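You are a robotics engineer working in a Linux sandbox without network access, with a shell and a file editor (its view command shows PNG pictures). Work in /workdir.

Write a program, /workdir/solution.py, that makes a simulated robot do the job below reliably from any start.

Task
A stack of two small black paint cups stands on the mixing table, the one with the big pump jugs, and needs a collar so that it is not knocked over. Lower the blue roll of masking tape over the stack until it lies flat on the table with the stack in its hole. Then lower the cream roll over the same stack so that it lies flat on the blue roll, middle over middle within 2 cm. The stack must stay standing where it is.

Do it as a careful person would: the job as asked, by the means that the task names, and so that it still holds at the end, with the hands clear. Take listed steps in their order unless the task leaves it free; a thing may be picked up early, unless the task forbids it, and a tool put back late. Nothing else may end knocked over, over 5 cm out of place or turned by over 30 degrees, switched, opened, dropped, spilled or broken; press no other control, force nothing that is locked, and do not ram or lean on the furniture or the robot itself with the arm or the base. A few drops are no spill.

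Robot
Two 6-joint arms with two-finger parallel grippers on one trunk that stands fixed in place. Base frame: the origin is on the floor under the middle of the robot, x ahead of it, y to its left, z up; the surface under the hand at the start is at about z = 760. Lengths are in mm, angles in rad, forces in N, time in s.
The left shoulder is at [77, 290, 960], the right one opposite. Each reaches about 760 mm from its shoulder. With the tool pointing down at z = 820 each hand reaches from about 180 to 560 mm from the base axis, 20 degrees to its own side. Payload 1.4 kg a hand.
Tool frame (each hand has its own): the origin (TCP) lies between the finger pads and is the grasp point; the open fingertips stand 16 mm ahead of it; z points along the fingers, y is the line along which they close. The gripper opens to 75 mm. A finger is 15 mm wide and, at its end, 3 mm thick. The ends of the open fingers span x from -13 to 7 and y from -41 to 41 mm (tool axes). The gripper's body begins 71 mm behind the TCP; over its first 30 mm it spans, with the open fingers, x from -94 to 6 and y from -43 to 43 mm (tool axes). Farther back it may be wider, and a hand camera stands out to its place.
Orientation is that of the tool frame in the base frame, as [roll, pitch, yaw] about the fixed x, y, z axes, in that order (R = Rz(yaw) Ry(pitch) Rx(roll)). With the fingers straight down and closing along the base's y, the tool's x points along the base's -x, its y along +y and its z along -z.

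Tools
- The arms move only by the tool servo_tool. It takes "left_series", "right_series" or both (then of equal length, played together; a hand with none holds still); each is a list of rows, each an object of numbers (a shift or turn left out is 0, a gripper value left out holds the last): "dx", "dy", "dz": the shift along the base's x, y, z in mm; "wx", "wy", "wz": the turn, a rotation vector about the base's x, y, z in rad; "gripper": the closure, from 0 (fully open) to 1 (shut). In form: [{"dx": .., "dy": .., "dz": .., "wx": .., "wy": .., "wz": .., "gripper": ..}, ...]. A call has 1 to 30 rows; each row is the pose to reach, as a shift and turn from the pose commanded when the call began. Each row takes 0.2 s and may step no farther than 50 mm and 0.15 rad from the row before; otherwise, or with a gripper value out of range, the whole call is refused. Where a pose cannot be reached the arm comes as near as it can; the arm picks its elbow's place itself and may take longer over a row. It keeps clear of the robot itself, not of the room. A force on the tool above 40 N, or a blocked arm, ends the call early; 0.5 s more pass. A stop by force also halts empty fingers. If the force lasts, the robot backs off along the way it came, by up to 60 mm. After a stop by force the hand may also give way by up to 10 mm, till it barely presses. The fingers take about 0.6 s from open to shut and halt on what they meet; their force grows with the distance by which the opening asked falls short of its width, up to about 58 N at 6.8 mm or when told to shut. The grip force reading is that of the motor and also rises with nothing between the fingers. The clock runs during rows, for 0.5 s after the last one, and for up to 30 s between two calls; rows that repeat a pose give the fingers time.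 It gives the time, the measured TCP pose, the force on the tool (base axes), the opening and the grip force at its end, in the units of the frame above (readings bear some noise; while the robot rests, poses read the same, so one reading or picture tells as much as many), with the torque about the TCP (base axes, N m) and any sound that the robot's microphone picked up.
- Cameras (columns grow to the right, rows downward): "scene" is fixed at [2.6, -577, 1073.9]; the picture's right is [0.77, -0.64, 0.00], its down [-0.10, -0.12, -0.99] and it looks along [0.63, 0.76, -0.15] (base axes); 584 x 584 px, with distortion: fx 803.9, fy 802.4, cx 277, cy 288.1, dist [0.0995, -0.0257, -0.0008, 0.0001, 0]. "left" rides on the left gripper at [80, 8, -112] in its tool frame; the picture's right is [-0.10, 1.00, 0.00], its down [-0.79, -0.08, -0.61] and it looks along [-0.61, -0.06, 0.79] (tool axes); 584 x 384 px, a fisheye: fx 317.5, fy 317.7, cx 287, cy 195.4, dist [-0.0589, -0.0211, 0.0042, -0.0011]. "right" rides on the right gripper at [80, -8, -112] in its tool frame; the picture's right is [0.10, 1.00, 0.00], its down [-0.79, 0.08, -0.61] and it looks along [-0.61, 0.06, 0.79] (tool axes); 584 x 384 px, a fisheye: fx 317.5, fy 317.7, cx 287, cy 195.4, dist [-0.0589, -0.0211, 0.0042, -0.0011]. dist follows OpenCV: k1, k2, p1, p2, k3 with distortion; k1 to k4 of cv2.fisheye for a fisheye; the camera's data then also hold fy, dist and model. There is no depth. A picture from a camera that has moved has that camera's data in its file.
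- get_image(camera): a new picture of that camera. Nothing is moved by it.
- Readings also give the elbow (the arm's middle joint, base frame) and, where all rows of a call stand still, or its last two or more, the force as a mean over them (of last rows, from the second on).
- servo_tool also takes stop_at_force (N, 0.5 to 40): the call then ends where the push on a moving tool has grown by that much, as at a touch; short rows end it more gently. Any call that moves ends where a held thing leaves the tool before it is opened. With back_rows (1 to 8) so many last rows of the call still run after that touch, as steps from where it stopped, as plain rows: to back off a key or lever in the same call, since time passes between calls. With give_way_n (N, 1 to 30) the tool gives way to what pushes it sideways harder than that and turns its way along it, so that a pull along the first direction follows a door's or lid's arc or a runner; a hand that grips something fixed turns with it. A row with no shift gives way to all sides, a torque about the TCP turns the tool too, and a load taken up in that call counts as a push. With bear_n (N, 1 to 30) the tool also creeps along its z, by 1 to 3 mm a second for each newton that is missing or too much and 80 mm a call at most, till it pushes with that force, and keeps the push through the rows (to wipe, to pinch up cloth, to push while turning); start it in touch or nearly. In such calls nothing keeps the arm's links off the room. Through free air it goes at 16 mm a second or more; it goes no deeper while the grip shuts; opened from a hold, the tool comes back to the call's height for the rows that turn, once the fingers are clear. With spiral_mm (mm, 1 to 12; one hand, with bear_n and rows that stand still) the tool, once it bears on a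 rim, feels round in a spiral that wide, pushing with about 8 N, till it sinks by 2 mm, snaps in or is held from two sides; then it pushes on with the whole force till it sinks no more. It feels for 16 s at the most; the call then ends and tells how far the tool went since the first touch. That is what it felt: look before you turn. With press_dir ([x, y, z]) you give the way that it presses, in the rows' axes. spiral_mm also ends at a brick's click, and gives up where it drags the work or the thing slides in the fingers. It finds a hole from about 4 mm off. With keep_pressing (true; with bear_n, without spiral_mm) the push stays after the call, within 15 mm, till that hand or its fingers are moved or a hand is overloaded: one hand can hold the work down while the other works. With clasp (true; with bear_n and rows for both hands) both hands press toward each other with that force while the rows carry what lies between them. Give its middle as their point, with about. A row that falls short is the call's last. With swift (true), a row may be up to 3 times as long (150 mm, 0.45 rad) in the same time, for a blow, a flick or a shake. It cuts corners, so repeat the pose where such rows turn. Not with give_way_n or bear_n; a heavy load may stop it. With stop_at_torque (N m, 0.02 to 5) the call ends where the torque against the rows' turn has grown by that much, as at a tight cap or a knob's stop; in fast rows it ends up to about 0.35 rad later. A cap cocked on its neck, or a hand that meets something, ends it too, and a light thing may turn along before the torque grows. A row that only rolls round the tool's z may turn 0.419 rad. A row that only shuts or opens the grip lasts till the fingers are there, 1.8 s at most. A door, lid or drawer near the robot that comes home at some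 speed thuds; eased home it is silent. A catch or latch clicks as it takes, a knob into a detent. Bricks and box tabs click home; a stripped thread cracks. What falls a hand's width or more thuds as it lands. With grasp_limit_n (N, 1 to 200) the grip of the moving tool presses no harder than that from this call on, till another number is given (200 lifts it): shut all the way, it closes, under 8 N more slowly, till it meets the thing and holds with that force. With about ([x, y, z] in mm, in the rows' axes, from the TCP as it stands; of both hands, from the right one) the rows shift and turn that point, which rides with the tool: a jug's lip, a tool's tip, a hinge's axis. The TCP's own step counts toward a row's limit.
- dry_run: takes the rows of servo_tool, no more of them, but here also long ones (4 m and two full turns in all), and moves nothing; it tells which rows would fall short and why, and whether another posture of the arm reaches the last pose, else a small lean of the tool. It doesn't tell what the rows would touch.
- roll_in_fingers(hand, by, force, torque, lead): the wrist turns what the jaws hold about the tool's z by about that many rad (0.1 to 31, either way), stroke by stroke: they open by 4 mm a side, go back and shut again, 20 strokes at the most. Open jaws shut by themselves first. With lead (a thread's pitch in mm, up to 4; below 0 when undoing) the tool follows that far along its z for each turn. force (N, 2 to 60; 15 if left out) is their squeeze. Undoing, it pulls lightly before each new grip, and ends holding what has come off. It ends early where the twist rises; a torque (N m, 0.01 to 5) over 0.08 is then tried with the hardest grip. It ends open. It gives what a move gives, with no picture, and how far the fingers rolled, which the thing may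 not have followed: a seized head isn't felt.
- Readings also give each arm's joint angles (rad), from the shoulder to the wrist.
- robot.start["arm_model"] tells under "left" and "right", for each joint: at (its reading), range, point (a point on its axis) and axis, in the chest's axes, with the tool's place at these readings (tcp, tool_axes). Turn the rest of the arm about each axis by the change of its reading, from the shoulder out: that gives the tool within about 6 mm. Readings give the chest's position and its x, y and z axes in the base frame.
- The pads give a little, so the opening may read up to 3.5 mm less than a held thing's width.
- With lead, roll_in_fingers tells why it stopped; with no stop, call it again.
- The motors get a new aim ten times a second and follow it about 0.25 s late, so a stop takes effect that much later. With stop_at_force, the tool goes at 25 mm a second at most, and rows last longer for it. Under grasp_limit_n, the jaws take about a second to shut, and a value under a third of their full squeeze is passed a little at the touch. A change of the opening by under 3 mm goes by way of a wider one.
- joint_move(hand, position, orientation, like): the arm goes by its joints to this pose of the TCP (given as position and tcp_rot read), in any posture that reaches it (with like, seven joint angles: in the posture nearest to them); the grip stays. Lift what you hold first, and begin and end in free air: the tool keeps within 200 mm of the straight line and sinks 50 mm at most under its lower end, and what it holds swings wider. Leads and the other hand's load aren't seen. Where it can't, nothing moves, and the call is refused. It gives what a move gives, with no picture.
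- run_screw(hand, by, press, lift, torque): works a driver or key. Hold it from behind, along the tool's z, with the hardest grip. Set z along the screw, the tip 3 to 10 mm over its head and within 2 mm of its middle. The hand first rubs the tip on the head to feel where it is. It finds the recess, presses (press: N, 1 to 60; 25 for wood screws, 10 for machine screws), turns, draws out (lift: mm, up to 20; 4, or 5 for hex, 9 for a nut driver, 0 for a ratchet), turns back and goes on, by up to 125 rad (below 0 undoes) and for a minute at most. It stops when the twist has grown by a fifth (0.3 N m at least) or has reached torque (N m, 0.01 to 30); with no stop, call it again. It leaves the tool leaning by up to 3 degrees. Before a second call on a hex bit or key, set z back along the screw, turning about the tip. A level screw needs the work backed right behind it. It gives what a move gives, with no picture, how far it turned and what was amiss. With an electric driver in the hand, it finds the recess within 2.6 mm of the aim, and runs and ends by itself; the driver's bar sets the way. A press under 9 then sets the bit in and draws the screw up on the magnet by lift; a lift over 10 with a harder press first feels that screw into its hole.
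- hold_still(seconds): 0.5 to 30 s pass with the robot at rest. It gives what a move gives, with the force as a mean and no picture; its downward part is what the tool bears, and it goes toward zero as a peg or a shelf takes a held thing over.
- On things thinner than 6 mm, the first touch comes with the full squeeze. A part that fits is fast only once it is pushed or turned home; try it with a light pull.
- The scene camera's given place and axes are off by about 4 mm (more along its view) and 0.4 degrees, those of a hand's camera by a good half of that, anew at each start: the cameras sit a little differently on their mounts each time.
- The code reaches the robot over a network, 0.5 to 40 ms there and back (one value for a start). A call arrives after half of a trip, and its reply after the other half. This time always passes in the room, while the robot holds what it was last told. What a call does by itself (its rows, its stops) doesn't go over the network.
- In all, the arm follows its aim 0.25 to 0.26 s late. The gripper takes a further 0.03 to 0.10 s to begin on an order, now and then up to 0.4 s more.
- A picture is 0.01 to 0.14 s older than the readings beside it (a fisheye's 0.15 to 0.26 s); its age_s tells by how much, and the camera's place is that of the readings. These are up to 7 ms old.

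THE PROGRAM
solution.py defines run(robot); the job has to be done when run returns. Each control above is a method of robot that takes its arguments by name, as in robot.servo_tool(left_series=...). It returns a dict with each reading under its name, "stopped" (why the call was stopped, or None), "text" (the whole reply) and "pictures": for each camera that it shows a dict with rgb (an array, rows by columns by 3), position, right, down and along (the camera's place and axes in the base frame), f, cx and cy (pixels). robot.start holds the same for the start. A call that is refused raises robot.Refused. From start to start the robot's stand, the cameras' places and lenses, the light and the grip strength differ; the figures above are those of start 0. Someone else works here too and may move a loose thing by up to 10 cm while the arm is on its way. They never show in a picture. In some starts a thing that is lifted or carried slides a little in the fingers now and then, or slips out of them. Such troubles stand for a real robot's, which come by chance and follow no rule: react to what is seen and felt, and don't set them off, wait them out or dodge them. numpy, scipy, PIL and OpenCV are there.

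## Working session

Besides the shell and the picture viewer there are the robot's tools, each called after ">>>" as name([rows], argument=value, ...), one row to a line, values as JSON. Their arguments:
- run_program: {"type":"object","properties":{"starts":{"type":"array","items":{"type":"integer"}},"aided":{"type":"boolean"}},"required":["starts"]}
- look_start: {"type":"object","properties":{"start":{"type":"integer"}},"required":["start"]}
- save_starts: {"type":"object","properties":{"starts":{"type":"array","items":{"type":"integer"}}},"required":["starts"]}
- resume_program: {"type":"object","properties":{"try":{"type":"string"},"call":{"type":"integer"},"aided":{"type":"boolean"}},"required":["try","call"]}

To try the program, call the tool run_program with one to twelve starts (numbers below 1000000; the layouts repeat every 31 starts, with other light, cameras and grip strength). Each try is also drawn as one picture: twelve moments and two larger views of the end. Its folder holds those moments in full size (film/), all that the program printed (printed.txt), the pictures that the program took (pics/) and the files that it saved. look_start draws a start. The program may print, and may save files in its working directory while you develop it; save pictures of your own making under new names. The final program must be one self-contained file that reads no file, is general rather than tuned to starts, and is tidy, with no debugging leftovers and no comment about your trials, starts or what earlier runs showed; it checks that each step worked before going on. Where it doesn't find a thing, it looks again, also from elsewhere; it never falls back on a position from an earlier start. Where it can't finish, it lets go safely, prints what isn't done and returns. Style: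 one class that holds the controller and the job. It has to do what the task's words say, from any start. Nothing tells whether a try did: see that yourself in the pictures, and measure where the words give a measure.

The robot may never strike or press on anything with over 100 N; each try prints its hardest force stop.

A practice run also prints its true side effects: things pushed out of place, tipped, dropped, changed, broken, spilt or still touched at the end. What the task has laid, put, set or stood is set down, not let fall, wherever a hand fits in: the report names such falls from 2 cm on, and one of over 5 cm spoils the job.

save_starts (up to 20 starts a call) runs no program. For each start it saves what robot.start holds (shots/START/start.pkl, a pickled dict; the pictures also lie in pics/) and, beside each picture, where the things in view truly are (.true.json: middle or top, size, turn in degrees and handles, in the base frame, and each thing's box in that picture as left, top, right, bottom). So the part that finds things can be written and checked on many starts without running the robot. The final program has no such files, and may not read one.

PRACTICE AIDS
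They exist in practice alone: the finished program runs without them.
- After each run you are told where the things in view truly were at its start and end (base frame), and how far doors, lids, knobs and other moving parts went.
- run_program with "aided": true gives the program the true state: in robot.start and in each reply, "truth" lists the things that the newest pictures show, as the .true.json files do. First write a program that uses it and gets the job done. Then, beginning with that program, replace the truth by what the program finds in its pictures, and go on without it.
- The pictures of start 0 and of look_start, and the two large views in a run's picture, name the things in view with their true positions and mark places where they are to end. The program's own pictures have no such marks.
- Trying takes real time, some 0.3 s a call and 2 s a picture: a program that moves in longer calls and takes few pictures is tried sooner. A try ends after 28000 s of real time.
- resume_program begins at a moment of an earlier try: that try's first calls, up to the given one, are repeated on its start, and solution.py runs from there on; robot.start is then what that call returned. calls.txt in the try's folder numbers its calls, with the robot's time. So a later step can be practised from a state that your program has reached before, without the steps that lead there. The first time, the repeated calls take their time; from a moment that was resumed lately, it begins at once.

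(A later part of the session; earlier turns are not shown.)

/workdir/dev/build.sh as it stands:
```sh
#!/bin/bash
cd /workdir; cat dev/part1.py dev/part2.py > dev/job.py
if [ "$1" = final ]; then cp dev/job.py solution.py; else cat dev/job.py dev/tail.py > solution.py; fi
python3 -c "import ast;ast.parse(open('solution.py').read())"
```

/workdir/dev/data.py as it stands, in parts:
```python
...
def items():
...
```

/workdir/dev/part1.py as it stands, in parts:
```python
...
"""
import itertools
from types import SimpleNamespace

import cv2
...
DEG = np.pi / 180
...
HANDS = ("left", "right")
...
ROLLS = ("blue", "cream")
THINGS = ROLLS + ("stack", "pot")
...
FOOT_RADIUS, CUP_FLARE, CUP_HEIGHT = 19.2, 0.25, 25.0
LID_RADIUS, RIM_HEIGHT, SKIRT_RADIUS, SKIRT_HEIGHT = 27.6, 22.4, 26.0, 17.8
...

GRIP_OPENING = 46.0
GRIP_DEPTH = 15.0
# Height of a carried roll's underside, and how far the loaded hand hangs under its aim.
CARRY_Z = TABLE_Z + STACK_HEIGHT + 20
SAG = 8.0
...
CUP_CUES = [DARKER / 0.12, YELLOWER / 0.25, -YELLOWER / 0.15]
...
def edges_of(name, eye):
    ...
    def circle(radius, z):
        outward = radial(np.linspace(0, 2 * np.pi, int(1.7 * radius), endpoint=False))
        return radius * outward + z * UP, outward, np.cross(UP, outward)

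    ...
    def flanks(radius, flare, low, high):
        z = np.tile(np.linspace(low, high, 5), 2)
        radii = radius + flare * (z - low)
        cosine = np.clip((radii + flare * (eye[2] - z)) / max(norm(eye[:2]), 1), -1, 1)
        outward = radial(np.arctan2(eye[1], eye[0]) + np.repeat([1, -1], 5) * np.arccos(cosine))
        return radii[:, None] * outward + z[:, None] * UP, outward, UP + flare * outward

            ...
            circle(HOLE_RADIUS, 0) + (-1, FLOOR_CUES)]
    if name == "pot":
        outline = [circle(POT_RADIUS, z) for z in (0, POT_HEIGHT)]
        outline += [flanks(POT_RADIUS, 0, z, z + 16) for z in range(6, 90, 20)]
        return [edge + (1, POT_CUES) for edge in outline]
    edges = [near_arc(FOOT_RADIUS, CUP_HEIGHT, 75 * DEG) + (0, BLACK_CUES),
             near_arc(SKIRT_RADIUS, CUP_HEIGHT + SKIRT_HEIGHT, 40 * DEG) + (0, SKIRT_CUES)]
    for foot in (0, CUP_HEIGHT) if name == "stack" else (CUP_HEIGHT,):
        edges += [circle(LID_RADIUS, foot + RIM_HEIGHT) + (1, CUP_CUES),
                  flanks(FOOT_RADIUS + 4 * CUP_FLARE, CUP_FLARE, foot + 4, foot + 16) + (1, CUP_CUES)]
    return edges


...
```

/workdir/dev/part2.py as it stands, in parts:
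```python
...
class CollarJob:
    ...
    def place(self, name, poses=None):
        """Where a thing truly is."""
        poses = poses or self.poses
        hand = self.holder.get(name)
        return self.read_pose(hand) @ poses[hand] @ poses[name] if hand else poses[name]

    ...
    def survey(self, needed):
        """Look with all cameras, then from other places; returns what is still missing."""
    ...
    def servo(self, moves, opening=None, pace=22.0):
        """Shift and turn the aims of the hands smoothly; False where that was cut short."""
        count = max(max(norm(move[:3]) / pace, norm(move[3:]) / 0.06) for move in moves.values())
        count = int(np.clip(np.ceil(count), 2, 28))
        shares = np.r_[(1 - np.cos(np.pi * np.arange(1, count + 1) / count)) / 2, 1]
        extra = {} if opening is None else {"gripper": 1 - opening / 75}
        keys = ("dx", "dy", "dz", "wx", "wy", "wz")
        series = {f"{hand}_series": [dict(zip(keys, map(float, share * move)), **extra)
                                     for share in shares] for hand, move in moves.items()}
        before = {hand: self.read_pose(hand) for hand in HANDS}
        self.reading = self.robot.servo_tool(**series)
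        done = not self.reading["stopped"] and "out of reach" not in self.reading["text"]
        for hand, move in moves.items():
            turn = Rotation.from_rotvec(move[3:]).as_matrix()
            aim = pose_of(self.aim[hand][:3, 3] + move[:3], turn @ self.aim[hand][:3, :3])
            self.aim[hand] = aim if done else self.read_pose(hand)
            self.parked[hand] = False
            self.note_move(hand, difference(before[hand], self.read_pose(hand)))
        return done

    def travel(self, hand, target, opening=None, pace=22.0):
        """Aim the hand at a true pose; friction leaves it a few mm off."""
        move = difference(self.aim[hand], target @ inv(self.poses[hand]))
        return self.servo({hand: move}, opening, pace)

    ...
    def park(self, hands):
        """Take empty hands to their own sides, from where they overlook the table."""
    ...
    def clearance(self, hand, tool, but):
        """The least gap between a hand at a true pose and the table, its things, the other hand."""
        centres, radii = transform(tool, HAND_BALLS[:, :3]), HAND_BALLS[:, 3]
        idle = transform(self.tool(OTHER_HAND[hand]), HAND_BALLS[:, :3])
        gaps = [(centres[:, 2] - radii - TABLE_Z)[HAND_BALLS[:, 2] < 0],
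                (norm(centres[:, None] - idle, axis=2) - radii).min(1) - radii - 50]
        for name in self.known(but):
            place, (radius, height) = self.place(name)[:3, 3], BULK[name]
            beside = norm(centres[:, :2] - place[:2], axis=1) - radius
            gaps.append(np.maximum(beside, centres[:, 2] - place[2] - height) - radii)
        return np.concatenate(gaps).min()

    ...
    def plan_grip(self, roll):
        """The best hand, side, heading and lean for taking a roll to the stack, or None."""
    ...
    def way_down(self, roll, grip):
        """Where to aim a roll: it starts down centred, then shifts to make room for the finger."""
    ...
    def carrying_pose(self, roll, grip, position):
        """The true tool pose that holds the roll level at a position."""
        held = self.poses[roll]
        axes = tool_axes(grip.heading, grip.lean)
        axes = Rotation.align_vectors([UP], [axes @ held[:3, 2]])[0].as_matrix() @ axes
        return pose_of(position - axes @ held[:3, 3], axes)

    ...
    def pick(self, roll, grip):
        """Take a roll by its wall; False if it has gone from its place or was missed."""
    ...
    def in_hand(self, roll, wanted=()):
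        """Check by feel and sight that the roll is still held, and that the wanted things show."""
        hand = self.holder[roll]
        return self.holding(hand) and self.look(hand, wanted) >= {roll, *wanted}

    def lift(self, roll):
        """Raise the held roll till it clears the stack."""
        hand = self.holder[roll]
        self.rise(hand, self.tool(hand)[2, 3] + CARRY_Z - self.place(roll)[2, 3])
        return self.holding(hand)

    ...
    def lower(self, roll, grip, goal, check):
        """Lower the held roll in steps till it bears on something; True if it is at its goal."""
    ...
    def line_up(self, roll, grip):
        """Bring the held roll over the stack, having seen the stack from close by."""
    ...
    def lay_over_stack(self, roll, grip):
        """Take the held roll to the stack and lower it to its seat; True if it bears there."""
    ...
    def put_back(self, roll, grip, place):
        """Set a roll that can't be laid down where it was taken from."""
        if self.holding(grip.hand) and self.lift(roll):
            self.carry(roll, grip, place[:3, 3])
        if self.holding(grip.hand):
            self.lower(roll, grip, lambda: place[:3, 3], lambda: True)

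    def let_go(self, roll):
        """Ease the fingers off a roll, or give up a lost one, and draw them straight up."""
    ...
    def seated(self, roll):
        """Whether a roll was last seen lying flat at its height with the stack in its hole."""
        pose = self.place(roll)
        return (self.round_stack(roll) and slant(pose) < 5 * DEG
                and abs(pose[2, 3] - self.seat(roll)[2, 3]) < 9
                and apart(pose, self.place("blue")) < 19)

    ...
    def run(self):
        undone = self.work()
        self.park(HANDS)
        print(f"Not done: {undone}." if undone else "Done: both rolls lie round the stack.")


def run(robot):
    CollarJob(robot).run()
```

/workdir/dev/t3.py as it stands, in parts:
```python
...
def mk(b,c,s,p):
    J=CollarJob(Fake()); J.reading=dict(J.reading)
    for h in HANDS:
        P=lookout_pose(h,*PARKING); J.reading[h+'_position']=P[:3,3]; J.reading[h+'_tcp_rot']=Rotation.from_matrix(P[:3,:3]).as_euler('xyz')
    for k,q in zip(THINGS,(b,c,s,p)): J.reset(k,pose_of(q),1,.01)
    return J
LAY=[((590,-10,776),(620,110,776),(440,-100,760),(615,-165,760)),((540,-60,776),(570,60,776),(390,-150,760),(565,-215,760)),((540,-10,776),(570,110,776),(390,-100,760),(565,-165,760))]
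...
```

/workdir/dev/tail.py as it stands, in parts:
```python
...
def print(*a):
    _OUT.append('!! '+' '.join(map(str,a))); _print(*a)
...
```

```bash
cd /workdir && sed -n '421,$p' dev/part2.py; cat dev/tail.py
```

```text
        return self.holding(hand) and self.look(hand, wanted) >= {roll, *wanted}

    def lift(self, roll):
        """Raise the held roll till it clears the stack."""
        hand = self.holder[roll]
        self.rise(hand, self.tool(hand)[2, 3] + CARRY_Z - self.place(roll)[2, 3])
        return self.holding(hand)

    def carry(self, roll, grip, position):
        """Take the held roll to a position at carrying height, round the pot if need be."""
        way = [position[:2]]
        if "pot" in self.poses:
            pot, room = self.place("pot")[:2, 3], ROLL_RADIUS + BULK["pot"][0]
            nearest = nearest_between(self.place(roll)[:2, 3], position[:2], pot)
            if norm(nearest - pot) < min(room, norm(position[:2] - pot)) - 10:
                way.insert(0, pot + (room + 10) * unit(nearest - pot))
        return all(self.travel(grip.hand, self.carrying_pose(roll, grip, np.r_[spot, CARRY_Z + SAG]),
                               pace=15.0) for spot in way)

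    def lower(self, roll, grip, goal, check):
        """Lower the held roll in steps till it bears on something; True if it is at its goal."""
        hand, stalls, sinking, surplus = grip.hand, 0, False, 0.0
        for _ in range(25):
            gap = difference(self.tool(hand), self.carrying_pose(roll, grip, goal()))
            height = -gap[2]
            if height < 3:
                gap *= 0
            ahead, aside, _ = abs(gap[:3] @ grip_axes(grip))
            near_lids = TABLE_Z + 40 < self.place(roll)[2, 3] < TABLE_Z + STACK_HEIGHT + 13
            lined_up = ahead < 4 and aside < 3.5 or not near_lids
            down = np.clip(height + 2, 3, 9) if lined_up else 0
            before = self.read_pose(hand)[2, 3]
            if not self.step(hand, gap, down) or not self.holding(hand):
                return False
            sunk = before - self.read_pose(hand)[2, 3]
            surplus = max(down - sunk, 0) + (surplus if height < 3 else 0)
            stalls = stalls + 1 if lined_up and sunk < 0.3 * down else 0
            if stalls and (sinking or height < 5 or stalls > 2):
                self.servo({hand: np.r_[surplus * UP, 0, 0, 0]})
                return height - sunk < 7
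            sinking = lined_up and sunk > 0.6 * down
            if not check():
                return False
        return False

    def line_up(self, roll, grip):
        """Bring the held roll over the stack, having seen the stack from close by."""
        for _ in range(4):
            grip, planned = self.plan_placing(roll, grip), self.place("stack")
            if not np.isfinite(grip.cost):
                return None
            if not self.carry(roll, grip, self.beside_seat(roll, grip, VIEWING_OFFSET)):
                return None
            landmark = "stack" if roll == "blue" else "blue"
            seen = self.in_hand(roll, [landmark])
            if not self.holding(grip.hand):
                return None
            if not seen:
                for camera in (OTHER_HAND[grip.hand], "scene"):
                    self.look(camera, ["stack"])
            elif apart(self.place("stack"), planned) < 20:
                over = self.carry(roll, grip, self.beside_seat(roll, grip, ENTRY_OFFSET))
                if not over or not self.in_hand(roll):
                    return None
                for camera in (OTHER_HAND[grip.hand], "scene"):
                    self.look(camera, ["stack"])
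                if apart(self.place("stack"), planned) < 20:
                    return grip
        return None

    def lay_over_stack(self, roll, grip):
        """Take the held roll to the stack and lower it to its seat; True if it bears there."""
        for _ in range(3):
            grip = self.lift(roll) and self.in_hand(roll) and self.line_up(roll, grip)
            if not grip:
                return False
            if self.lower(roll, grip, lambda: self.way_down(roll, grip), lambda: self.in_hand(roll)):
                return True
        return False

    def put_back(self, roll, grip, place):
        """Set a roll that can't be laid down where it was taken from."""
        if self.holding(grip.hand) and self.lift(roll):
            self.carry(roll, grip, place[:3, 3])
        if self.holding(grip.hand):
            self.lower(roll, grip, lambda: place[:3, 3], lambda: True)

    def let_go(self, roll):
        """Ease the fingers off a roll, or give up a lost one, and draw them straight up."""
        hand = self.holder[roll]
        self.note_release(roll)
        if self.holding(hand):
            self.set_opening(hand, self.opening(hand) + 5)
        self.rise(hand, self.tool(hand)[2, 3] + 25)
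        self.rise(hand, TABLE_Z + 120)
        self.look(hand, [roll, "stack"])

    # -------------------------------------------------------------------------------- the job

    def seated(self, roll):
        """Whether a roll was last seen lying flat at its height with the stack in its hole."""
        pose = self.place(roll)
        return (self.round_stack(roll) and slant(pose) < 5 * DEG
                and abs(pose[2, 3] - self.seat(roll)[2, 3]) < 9
                and apart(pose, self.place("blue")) < 19)

    def work(self):
        """Lay the rolls in their order; returns what is left undone, or None."""
        for _ in range(10):
            both_on = all(map(self.round_stack, ROLLS))
            missing = self.survey(ROLLS if both_on else ROLLS + ("stack",))
            if missing:
                return f"can't find the {' and the '.join(sorted(missing))}"
            roll = next((roll for roll in ROLLS if not self.seated(roll)), None)
            if not roll:
                return None
            grip = self.plan_grip(roll)
            if not grip:
                return f"no hand can take the {roll} roll from where it lies"
            if self.pick(roll, grip):
                taken_from = self.place(roll)
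                if not self.lay_over_stack(roll, grip):
                    self.put_back(roll, grip, taken_from)
                self.let_go(roll)
        return "the rolls are still not in place after ten attempts"

    def run(self):
        undone = self.work()
        self.park(HANDS)
        print(f"Not done: {undone}." if undone else "Done: both rolls lie round the stack.")


def run(robot):
    CollarJob(robot).run()


# ===== development logging (not part of the final program) =====
import pickle as _pk, traceback as _tb
_LOG=[]; _FITS=[]; _OUT=[]
_print=print
def print(*a):
    _OUT.append('!! '+' '.join(map(str,a))); _print(*a)
def _f(v,n=1): return '['+' '.join(f'{x:.{n}f}' for x in v)+']'
class _Proxy:
    def __init__(s,r): s._r=r; s.start=r.start; s.Refused=r.Refused; s.n=0; s.last=None; _LOG.append(dict(kind='start',reply={k:v for k,v in r.start.items() if k!='pictures'}))
    def __getattr__(s,name):
        fn=getattr(s._r,name)
        def call(**kw):
            rep=fn(**kw); s.n+=1; s.last=rep
            _LOG.append(dict(kind=name,n=s.n,kw=kw,reply=rep))
            if name!='get_image':
                for h in HANDS:
                    if h+'_series' in kw:
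                        row=kw[h+'_series'][-1]
                        _OUT.append(f"{s.n:3d} t{rep['t']} {h[0]} d{_f([row.get(k,0) for k in('dx','dy','dz')])} -> {rep[h+'_position']} w{rep[h+'_grip_width']} F{_f(rep[h+'_wrist_force'],0)} {rep['stopped'] or ''}"+''.join(' | '+l for l in rep['text'].split('\n') if 'reach' in l or 'sound' in l or 'heard' in l))
            return rep
        return call
_fit0=fit_thing
def fit_thing(view,name,guess,others,doubt):
    f=_fit0(view,name,guess,others,doubt)
    _FITS.append(dict(name=name,guess=guess,others=others,doubt=doubt,fit=None if f is None else dict(vars(f))))
    return f
class _Dbg(CollarJob):
    def take_view(s,c):
        s._v=super().take_view(c); s._e=_LOG[-1]; s._e.update(camera=c,anchor=s._v.anchor,opening=s._v.opening); return s._v
    def look(s,camera,*a,**k):
        _FITS.clear(); seen=super().look(camera,*a,**k); s._e['wanted']=set(a[0]) if a else set()
        e=s._e; e.update(fits=list(_FITS),seen=seen,places={n:s.place(n) for n in s.known()},cam=s.camera(s._v),tools={h:s.tool(h) for h in HANDS},holder=dict(s.holder),poses=dict(s.poses))
        txt=[]
        for n in s.known():
            fs=[f['fit'] for f in _FITS if f['name'].replace('top cup','stack')==n and f['fit']]
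            b=max(fs,key=lambda f:f['support']) if fs else None
            if n=='pot' and n not in seen: continue
            txt.append(f"{n[0].upper() if n in seen else n[0]}{'*' if n in s.holder else ''}{_f(s.place(n)[:3,3],1 if n!='pot' else 0)}"+(f"{slant(s.place(n))/DEG:.1f}d" if n in ROLLS else '')+(f"({b['support']:.2f}/{b['share']:.2f})" if b else ''))
        _OUT.append(f"{e['n']:3d} LOOK {camera} "+' '.join(txt))
        return seen
    def plan_grip(s,*a,**k):
        g=super().plan_grip(*a,**k)
        if g: _OUT.append(f"PLAN {a[0]} {g.hand} side {g.side} head {g.heading/DEG:.0f} lean {g.lean/DEG:.0f} cost {g.cost:.1f}")
        return g
    def note_grasp(s,*a): _LOG.append(dict(kind='grasp',n=-1,a=a)); super().note_grasp(*a)
    def note_release(s,*a): _LOG.append(dict(kind='release',n=-1,a=a)); super().note_release(*a)
    def line_up(s,*a):
        g=super().line_up(*a)
        _OUT.append(f"LINEUP head {g.heading/DEG:.0f} cost {g.cost:.1f}" if g else "LINEUP failed"); return g
def run(robot):
    try: _Dbg(_Proxy(robot)).run()
    except Exception: print(_tb.format_exc())
    finally:
        _pk.dump(_LOG,open('log.pkl','wb')); open('trace.txt','w').write('\n'.join(_OUT)+'\n')
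```

```bash
cd /workdir && cp dev/part1.py dev/part1_v3.py && cp dev/part2.py dev/part2_v3.py && cat dev/t3.py && cat dev/ev.py && cat dev/tr.py && ls runs
```

```text
import sys,time; sys.path.insert(0,'dev')
from job import *
import pickle,kin
class Fake: start=pickle.load(open('shots/0/start.pkl','rb'))
def mk(b,c,s,p):
    J=CollarJob(Fake()); J.reading=dict(J.reading)
    for h in HANDS:
        P=lookout_pose(h,*PARKING); J.reading[h+'_position']=P[:3,3]; J.reading[h+'_tcp_rot']=Rotation.from_matrix(P[:3,:3]).as_euler('xyz')
    for k,q in zip(THINGS,(b,c,s,p)): J.reset(k,pose_of(q),1,.01)
    return J
LAY=[((590,-10,776),(620,110,776),(440,-100,760),(615,-165,760)),((540,-60,776),(570,60,776),(390,-150,760),(565,-215,760)),((540,-10,776),(570,110,776),(390,-100,760),(565,-165,760))]
def show(J,r):
    t=time.time(); g=J.plan_grip(r)
    if not g: return 'NONE'
    p=J.plan_placing(r,g); return f"{g.hand} side {g.side} head {g.heading/DEG:.0f} lean {g.lean/DEG:.0f} cost {g.cost:.1f} | place {p.heading/DEG:.0f} {p.cost:.1f} ({time.time()-t:.1f}s)"
if __name__=='__main__':
    for L in LAY:
        print(show(mk(*L),'blue')); print('   ',show(mk(L[2],*L[1:]),'cream'))
    m=Fake.start['arm_model']
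    for p in (PARKING,)+LOOKOUTS:
        P=lookout_pose('left',*p); q,e=kin.ik(m['left'],P[:3,3],P[:3,:3]); print(np.round(q,2),round(e,1))
    print(np.round(np.array(m['left']['range'])[[0,1,3,4,5,6]],2).tolist())
"""events and entry margins of aided runs"""
import sys; sys.path.insert(0,'dev')
import pickle,re,glob,numpy as np
from numpy.linalg import norm
for run in sys.argv[1:]:
    L=pickle.load(open(run+'/log.pkl','rb')); out=[]
    for line in open(run+'/trace.txt'):
        line=line.rstrip()
        if line.startswith('PLAN'): p=line.split(); out.append(f"[{p[1][0]}:{p[2][0]}{p[4]},h{p[6]},l{p[8]}]")
        elif 'failed' in line or line.startswith('!!'): out.append(line[:60])
        elif 'stopped' in line or 'reach' in line or 'sound' in line or 'heard' in line: out.append(line.split()[0]+':'+re.sub(r'.*\] +','',line)[:70].replace('stopped in ','').replace('the held thing left the tool','LEFT').split(';')[0])
    print(run[5:],' '.join(out))
    ent=[];prev=None;top=None;tilt=0;hand=None;last={};slides=[]
    for e in L[1:]:
        if e['kind']!='get_image' or 'truth' not in e['reply']: continue
        t=e['reply']['truth']
        for x in t:
            if 'olive' in x['name']:
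                tilt=max(tilt,x['tilt'])
                if x['centre'][2]>783: top=np.array(x['centre'])
        if not e['holder']: prev=None; continue
        (roll,h),=e['holder'].items()
        c=[x for x in t if x['name']=='masking tape']
        if not c or top is None: continue
        c=np.array(min(c,key=lambda x:norm(np.array(x['centre'])-e['places'][roll][:3,3]))['centre']); z=c[2]-12.4
        P=e['poses'][roll][:3,3]
        if prev is not None and norm(P-prev[1])>2: slides.append(f"{e['n']}:{np.round(P-prev[1])}")
        if prev is not None and prev[0]>=810>z and norm(c[:2]-top[:2])<40:
            est=(e['places'][roll]-e['places']['stack'])[:2,3]; ent.append(f"{roll[0]} off {norm(c[:2]-top[:2]):.1f} err {norm(est-(c-top)[:2]):.1f}")
        prev=(z,P)
    if top is not None: print('     entry:',' | '.join(ent),' max cup tilt',tilt,' slides',' '.join(slides))
"""compact trace with truth: tr.py run [lo hi] [-m]"""
import pickle,sys,re,numpy as np
run=sys.argv[1]; a=[x for x in sys.argv[2:] if x[0]!='-']; lo,hi=(int(a[0]),int(a[1])) if a else (0,9999)
L={e['n']:e for e in pickle.load(open(run+'/log.pkl','rb'))[1:]}
n=0
for line in open(run+'/trace.txt'):
    line=line.rstrip(); m=re.match(r' *(\d+) (\S+)',line)
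    if m: n=int(m[1])
    if not lo<=n<=hi: continue
    if m and m[2]=='LOOK':
        t=L[n]['reply'].get('truth') or []
        f=lambda key:' '.join(f"({x['centre'][0]:.0f},{x['centre'][1]:.0f},{x['centre'][2]-(12.4 if key[0]=='m' else 0):.0f}{'' if not x['tilt'] else 't'+str(x['tilt'])})" for x in t if key in x['name'])
        line=re.sub(r'(\d)\.\d(?=[ \]])',r'\1',re.sub(r'\d+\.\d(?=[ \]])',lambda m:f"{float(m[0]):.0f}",line)).replace('LOOK ','').replace('(0.','(.').replace('/0.','/.')
        if '-p' not in sys.argv: line=re.sub(r' P\[.*','',line)
        print(line,'|T',f('masking'),f('olive')) if t else print(line)
    elif not m or '-m' in sys.argv or re.search(r'\] \S',line.split('F[')[-1]): print(line[:200])
002_start1
004_start2
005_start2
005_start4
006_start2
007_start0
007_start1
007_start2
007_start3
007_start4
007_start5
008_start0
009_start0
010_start0
011_start0
012_start0
013_start0
014_start0
015_start0
016_start6
016_start7
016_start8
017_start10
017_start11
017_start12
017_start13
017_start14
017_start15
017_start16
017_start17
017_start18
017_start9
```

```bash
cd /workdir && cat > dev/t15.py <<'EOF'
import sys; sys.path.insert(0,'dev')
from t3 import *
for li,L in enumerate(LAY):
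    for what in (0,1,2):
        out=[]
        for a in range(0,360,45):
            d=np.array([np.cos(a*DEG),np.sin(a*DEG),0])*100
            M=[np.array(x,float) for x in L]; M[what]=M[what]+d
            rad=[56,56,28,43]
            if any(norm((M[what]-M[k])[:2])<rad[what]+rad[k] for k in range(4) if k!=what): out.append(f'{a}:x'); continue
            r=[]
            for roll in (['blue'] if what==0 else ['cream'] if what==1 else ROLLS):
                N=list(M)
                if roll=='cream': N[0]=M[2]
                J=mk(*N); g=J.plan_grip(roll)
                r.append('NONE' if not g else f"{g.hand[0]}{g.side:+d}/{g.lean/DEG:.0f}/{g.cost:.0f}")
            out.append(f"{a}:"+','.join(r))
        print('ABC'[li],THINGS[what],' '.join(out),flush=True)
EOF
time python3 dev/t15.py; python3 - <<'EOF'
import json,glob
f=sorted(glob.glob('/workdir/shots/0/**/*.true.json',recursive=True))
for x in f:
    print(x)
    for t in json.load(open(x)) if isinstance(json.load(open(x)),list) else json.load(open(x)).get('things',[]): print('  ',{k:v for k,v in t.items() if k!='box'})
    break
EOF
```

```text
A blue 0:NONE 45:x 90:x 135:l-1/31/1 180:r-1/31/2 225:x 270:x 315:x
A cream 0:NONE 45:l-1/40/10 90:l-1/31/4 135:l-1/31/3 180:l-1/31/2 225:x 270:x 315:NONE
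A stack 0:r+1/40/14,l-1/43/13 45:x 90:r+1/34/3,l-1/34/3 135:r+1/34/4,l-1/34/4 180:l-1/37/5,l-1/34/4 225:l-1/37/5,l-1/34/5 270:r+1/34/6,l-1/37/8 315:r+1/40/11,l-1/46/22
B blue 0:r-1/40/18 45:x 90:x 135:l-1/31/1 180:l-1/31/1 225:x 270:x 315:x
B cream 0:l-1/43/13 45:l-1/34/6 90:l-1/31/4 135:l-1/31/3 180:l-1/31/2 225:x 270:x 315:r-1/43/13
B stack 0:l-1/43/12,l-1/43/12 45:x 90:r+1/31/2,l-1/31/2 135:r+1/31/3,l-1/31/3 180:l-1/34/4,l-1/31/4 225:r+1/31/5,r-1/37/8 270:r+1/31/5,r-1/37/8 315:r+1/37/10,r-1/40/11
C blue 0:l-1/46/20 45:x 90:x 135:l-1/31/1 180:l-1/31/2 225:x 270:x 315:x
C cream 0:l-1/40/9 45:l-1/34/5 90:l-1/31/4 135:l-1/31/3 180:l-1/31/2 225:x 270:x 315:l-1/40/8
C stack 0:l-1/40/12,l-1/40/12 45:x 90:r+1/31/2,l-1/31/2 135:r+1/31/3,l-1/31/3 180:l-1/34/4,l-1/31/4 225:l-1/34/4,l-1/31/5 270:r+1/31/5,l+1/34/9 315:r+1/40/10,l-1/43/13
/workdir/shots/0/pics/000_left.true.json
   {'name': 'masking tape', 'centre': [590.0, -10.0, 788.0], 'size': [112.0, 112.0, 25.0], 'yaw': -90.0, 'tilt': 0, 'foot_top_z': [776.0, 801.0]}
   {'name': 'mixing table', 'top': [665.0, -531.0, 760.0], 'size': [1418.0, 790.0], 'yaw': -90.0}
   {'name': 'masking tape', 'centre': [620.0, 110.0, 788.0], 'size': [112.0, 112.0, 25.0], 'yaw': -90.0, 'tilt': 0, 'foot_top_z': [776.0, 801.0]}
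   {'name': 'cup lid', 'centre': [440.0, -100.0, 809.0], 'size': [58.0, 58.0, 2.0], 'yaw': -90.0, 'tilt': 0, 'foot_top_z': [808.0, 810.0]}
   {'name': 'small cup of olive paint', 'centre': [440.0, -100.0, 796.0], 'size': [51.0, 48.0, 23.0], 'yaw': -90.0, 'tilt': 0, 'foot_top_z': [785.0, 808.0]}
   {'name': 'cup lid', 'centre': [440.0, -100.0, 784.0], 'size': [58.0, 58.0, 2.0], 'yaw': -90.0, 'tilt': 0, 'foot_top_z': [783.0, 785.0]}
   {'name': 'small cup of olive paint', 'centre': [440.0, -100.0, 771.0], 'size': [51.0, 48.0, 23.0], 'yaw': -90.0, 'tilt': 0, 'foot_top_z': [760.0, 783.0]}
   {'name': 'wide brush', 'centre': [583.0, -164.0, 873.0], 'size': [210.0, 15.0, 13.0], 'yaw': -2.0, 'tilt': 82, 'foot_top_z': [768.0, 977.0]}
   {'name': 'round brush', 'centre': [633.0, -137.0, 872.0], 'size': [210.0, 11.0, 10.0], 'yaw': -122.0, 'tilt': 81, 'foot_top_z': [768.0, 977.0]}
   {'name': 'flat brush', 'centre': [631.0, -194.0, 872.0], 'size': [210.0, 13.0, 11.0], 'yaw': 119.0, 'tilt': 81, 'foot_top_z': [768.0, 977.0]}
   {'name': 'brush pot', 'centre': [615.0, -165.0, 815.0], 'size': [86.0, 86.0, 110.0], 'yaw': -90.0, 'tilt': 0, 'foot_top_z': [760.0, 870.0]}
   {'name': 'small canvas', 'centre': [620.0, 50.0, 768.0], 'size': [200.0, 250.0, 16.0], 'yaw': 0.0, 'tilt': 0, 'foot_top_z': [760.0, 776.0]}
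   {'name': 'stir stick', 'centre': [535.0, -390.0, 761.0], 'size': [150.0, 18.0, 2.0], 'yaw': -88.0, 'tilt': 0, 'foot_top_z': [760.0, 762.0]}
   {'name': 'mixing cup of coral paint', 'centre': [600.0, -360.0, 775.0], 'size': [58.0, 55.0, 29.0], 'yaw': 67.0, 'tilt': 0, 'foot_top_z': [760.0, 789.0]}
   {'name': 'mixing cup of blue paint', 'centre': [660.0, -280.0, 775.0], 'size': [58.0, 55.0, 29.0], 'yaw': -12.0, 'tilt': 0, 'foot_top_z': [760.0, 789.0]}
real	1m49.095s
user	1m45.884s
sys	0m0.164s
```

```bash
cd /workdir && python3 - <<'EOF'
s=open('dev/part2.py').read()
def rep(a,b):
    global s
    assert s.count(a)==1,(s.count(a),a)
    s=s.replace(a,b)
rep("""        self.reading = self.robot.servo_tool(**series)
        done =""","""        try:
            self.reading = self.robot.servo_tool(**series)
        except self.robot.Refused:
            return False
        done =""")
rep("""            grip = self.lift(roll) and self.in_hand(roll) and self.line_up(roll, grip)
            if not grip:
                return False
            if self.lower(roll, grip, lambda: self.way_down(roll, grip), lambda: self.in_hand(roll)):
                return True
        return False
""","""            if not self.lift(roll) or not self.in_hand(roll):
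                return False
            grip = self.line_up(roll, grip)
            if not grip:
                return False
            if self.lower(roll, grip, partial(self.way_down, roll, grip), watch=True):
                return True
        return False
""")
rep("""    def lower(self, roll, grip, goal, check):""","""    def lower(self, roll, grip, goal, watch):""")
rep("""            if not check():
                return False
""","""            if watch and not self.in_hand(roll):
                return False
""")
rep("""lambda: place[:3, 3], lambda: True)""","""lambda: place[:3, 3], watch=False)""")
rep("""        return all(self.travel(grip.hand, self.carrying_pose(roll, grip, np.r_[spot, CARRY_Z + SAG]),
                               pace=15.0) for spot in way)
""","""        poses = [self.carrying_pose(roll, grip, np.r_[spot, CARRY_Z + SAG]) for spot in way]
        return all(self.travel(grip.hand, pose, pace=15.0) for pose in poses)
""")
rep('''        """The least gap between a hand at a true pose and the table, its things, the other hand."""''',
    '''        """The least gap from a hand at a true pose to the table, its things or the other hand."""''')
a=s.index("    def work(self):"); b=s.index("    def run(self):")
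s=s[:a]+'''    def unfinished(self):
        """The rolls that still have to be laid, in their order."""
        covered = all(map(self.round_stack, ROLLS))
        return [roll for roll in ROLLS
                if not (roll in self.poses and self.seated(roll) or covered and roll == "blue")]

    def work(self):
        """Lay the rolls in their order; returns what kept the job from being finished, or None."""
        for attempt in itertools.count():
            covered = all(map(self.round_stack, ROLLS))
            missing = self.survey(ROLLS if covered else ROLLS + ("stack",))
            if missing:
                return f"can't find the {' and the '.join(sorted(missing))}"
            if not self.unfinished():
                return None
            if attempt == MOST_ATTEMPTS:
                return f"gave up after {attempt} attempts"
            roll = self.unfinished()[0]
            grip = self.plan_grip(roll)
            if not grip:
                return f"no hand can take the {roll} roll from where it lies"
            if self.pick(roll, grip):
                taken_from = self.place(roll)
                if not self.lay_over_stack(roll, grip):
                    self.put_back(roll, grip, taken_from)
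                self.let_go(roll)

'''+s[b:]
rep('''        undone = self.work()
        self.park(HANDS)
        print(f"Not done: {undone}." if undone else "Done: both rolls lie round the stack.")
''','''        trouble = self.work()
        self.park(HANDS)
        if trouble:
            rolls = " and ".join(self.unfinished()) or "the last check"
            print(f"Not done: {rolls} ({trouble}).")
        else:
            print("Done: both rolls lie flat round the stack.")
''')
open('dev/part2.py','w').write(s)
s=open('dev/part1.py').read()
rep("import itertools\n","import itertools\nfrom functools import partial\n")
rep("GRIP_OPENING = 46.0\n","MOST_ATTEMPTS = 12\nGRIP_OPENING = 46.0\n")
open('dev/part1.py','w').write(s)
EOF
dev/build.sh; awk 'length>100{print FILENAME": "FNR": "length}' dev/job.py; python3 -m pyflakes dev/job.py 2>&1 | head
```

```text
dev/job.py: 256: 102
python3.13: No module named pyflakes
```

```bash
cd /workdir && python3 - <<'EOF'
s=open('dev/part1.py').read()
a="""        edges += [circle(LID_RADIUS, foot + RIM_HEIGHT) + (1, CUP_CUES),
                  flanks(FOOT_RADIUS + 4 * CUP_FLARE, CUP_FLARE, foot + 4, foot + 16) + (1, CUP_CUES)]
"""
b="""        rim = circle(LID_RADIUS, foot + RIM_HEIGHT)
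        wall = flanks(FOOT_RADIUS + 4 * CUP_FLARE, CUP_FLARE, foot + 4, foot + 16)
        edges += [rim + (1, CUP_CUES), wall + (1, CUP_CUES)]
"""
assert a in s
open('dev/part1.py','w').write(s.replace(a,b))
EOF
dev/build.sh; awk 'length>100{print FILENAME": "FNR": "length}' dev/job.py
```

```text
(no output)
```

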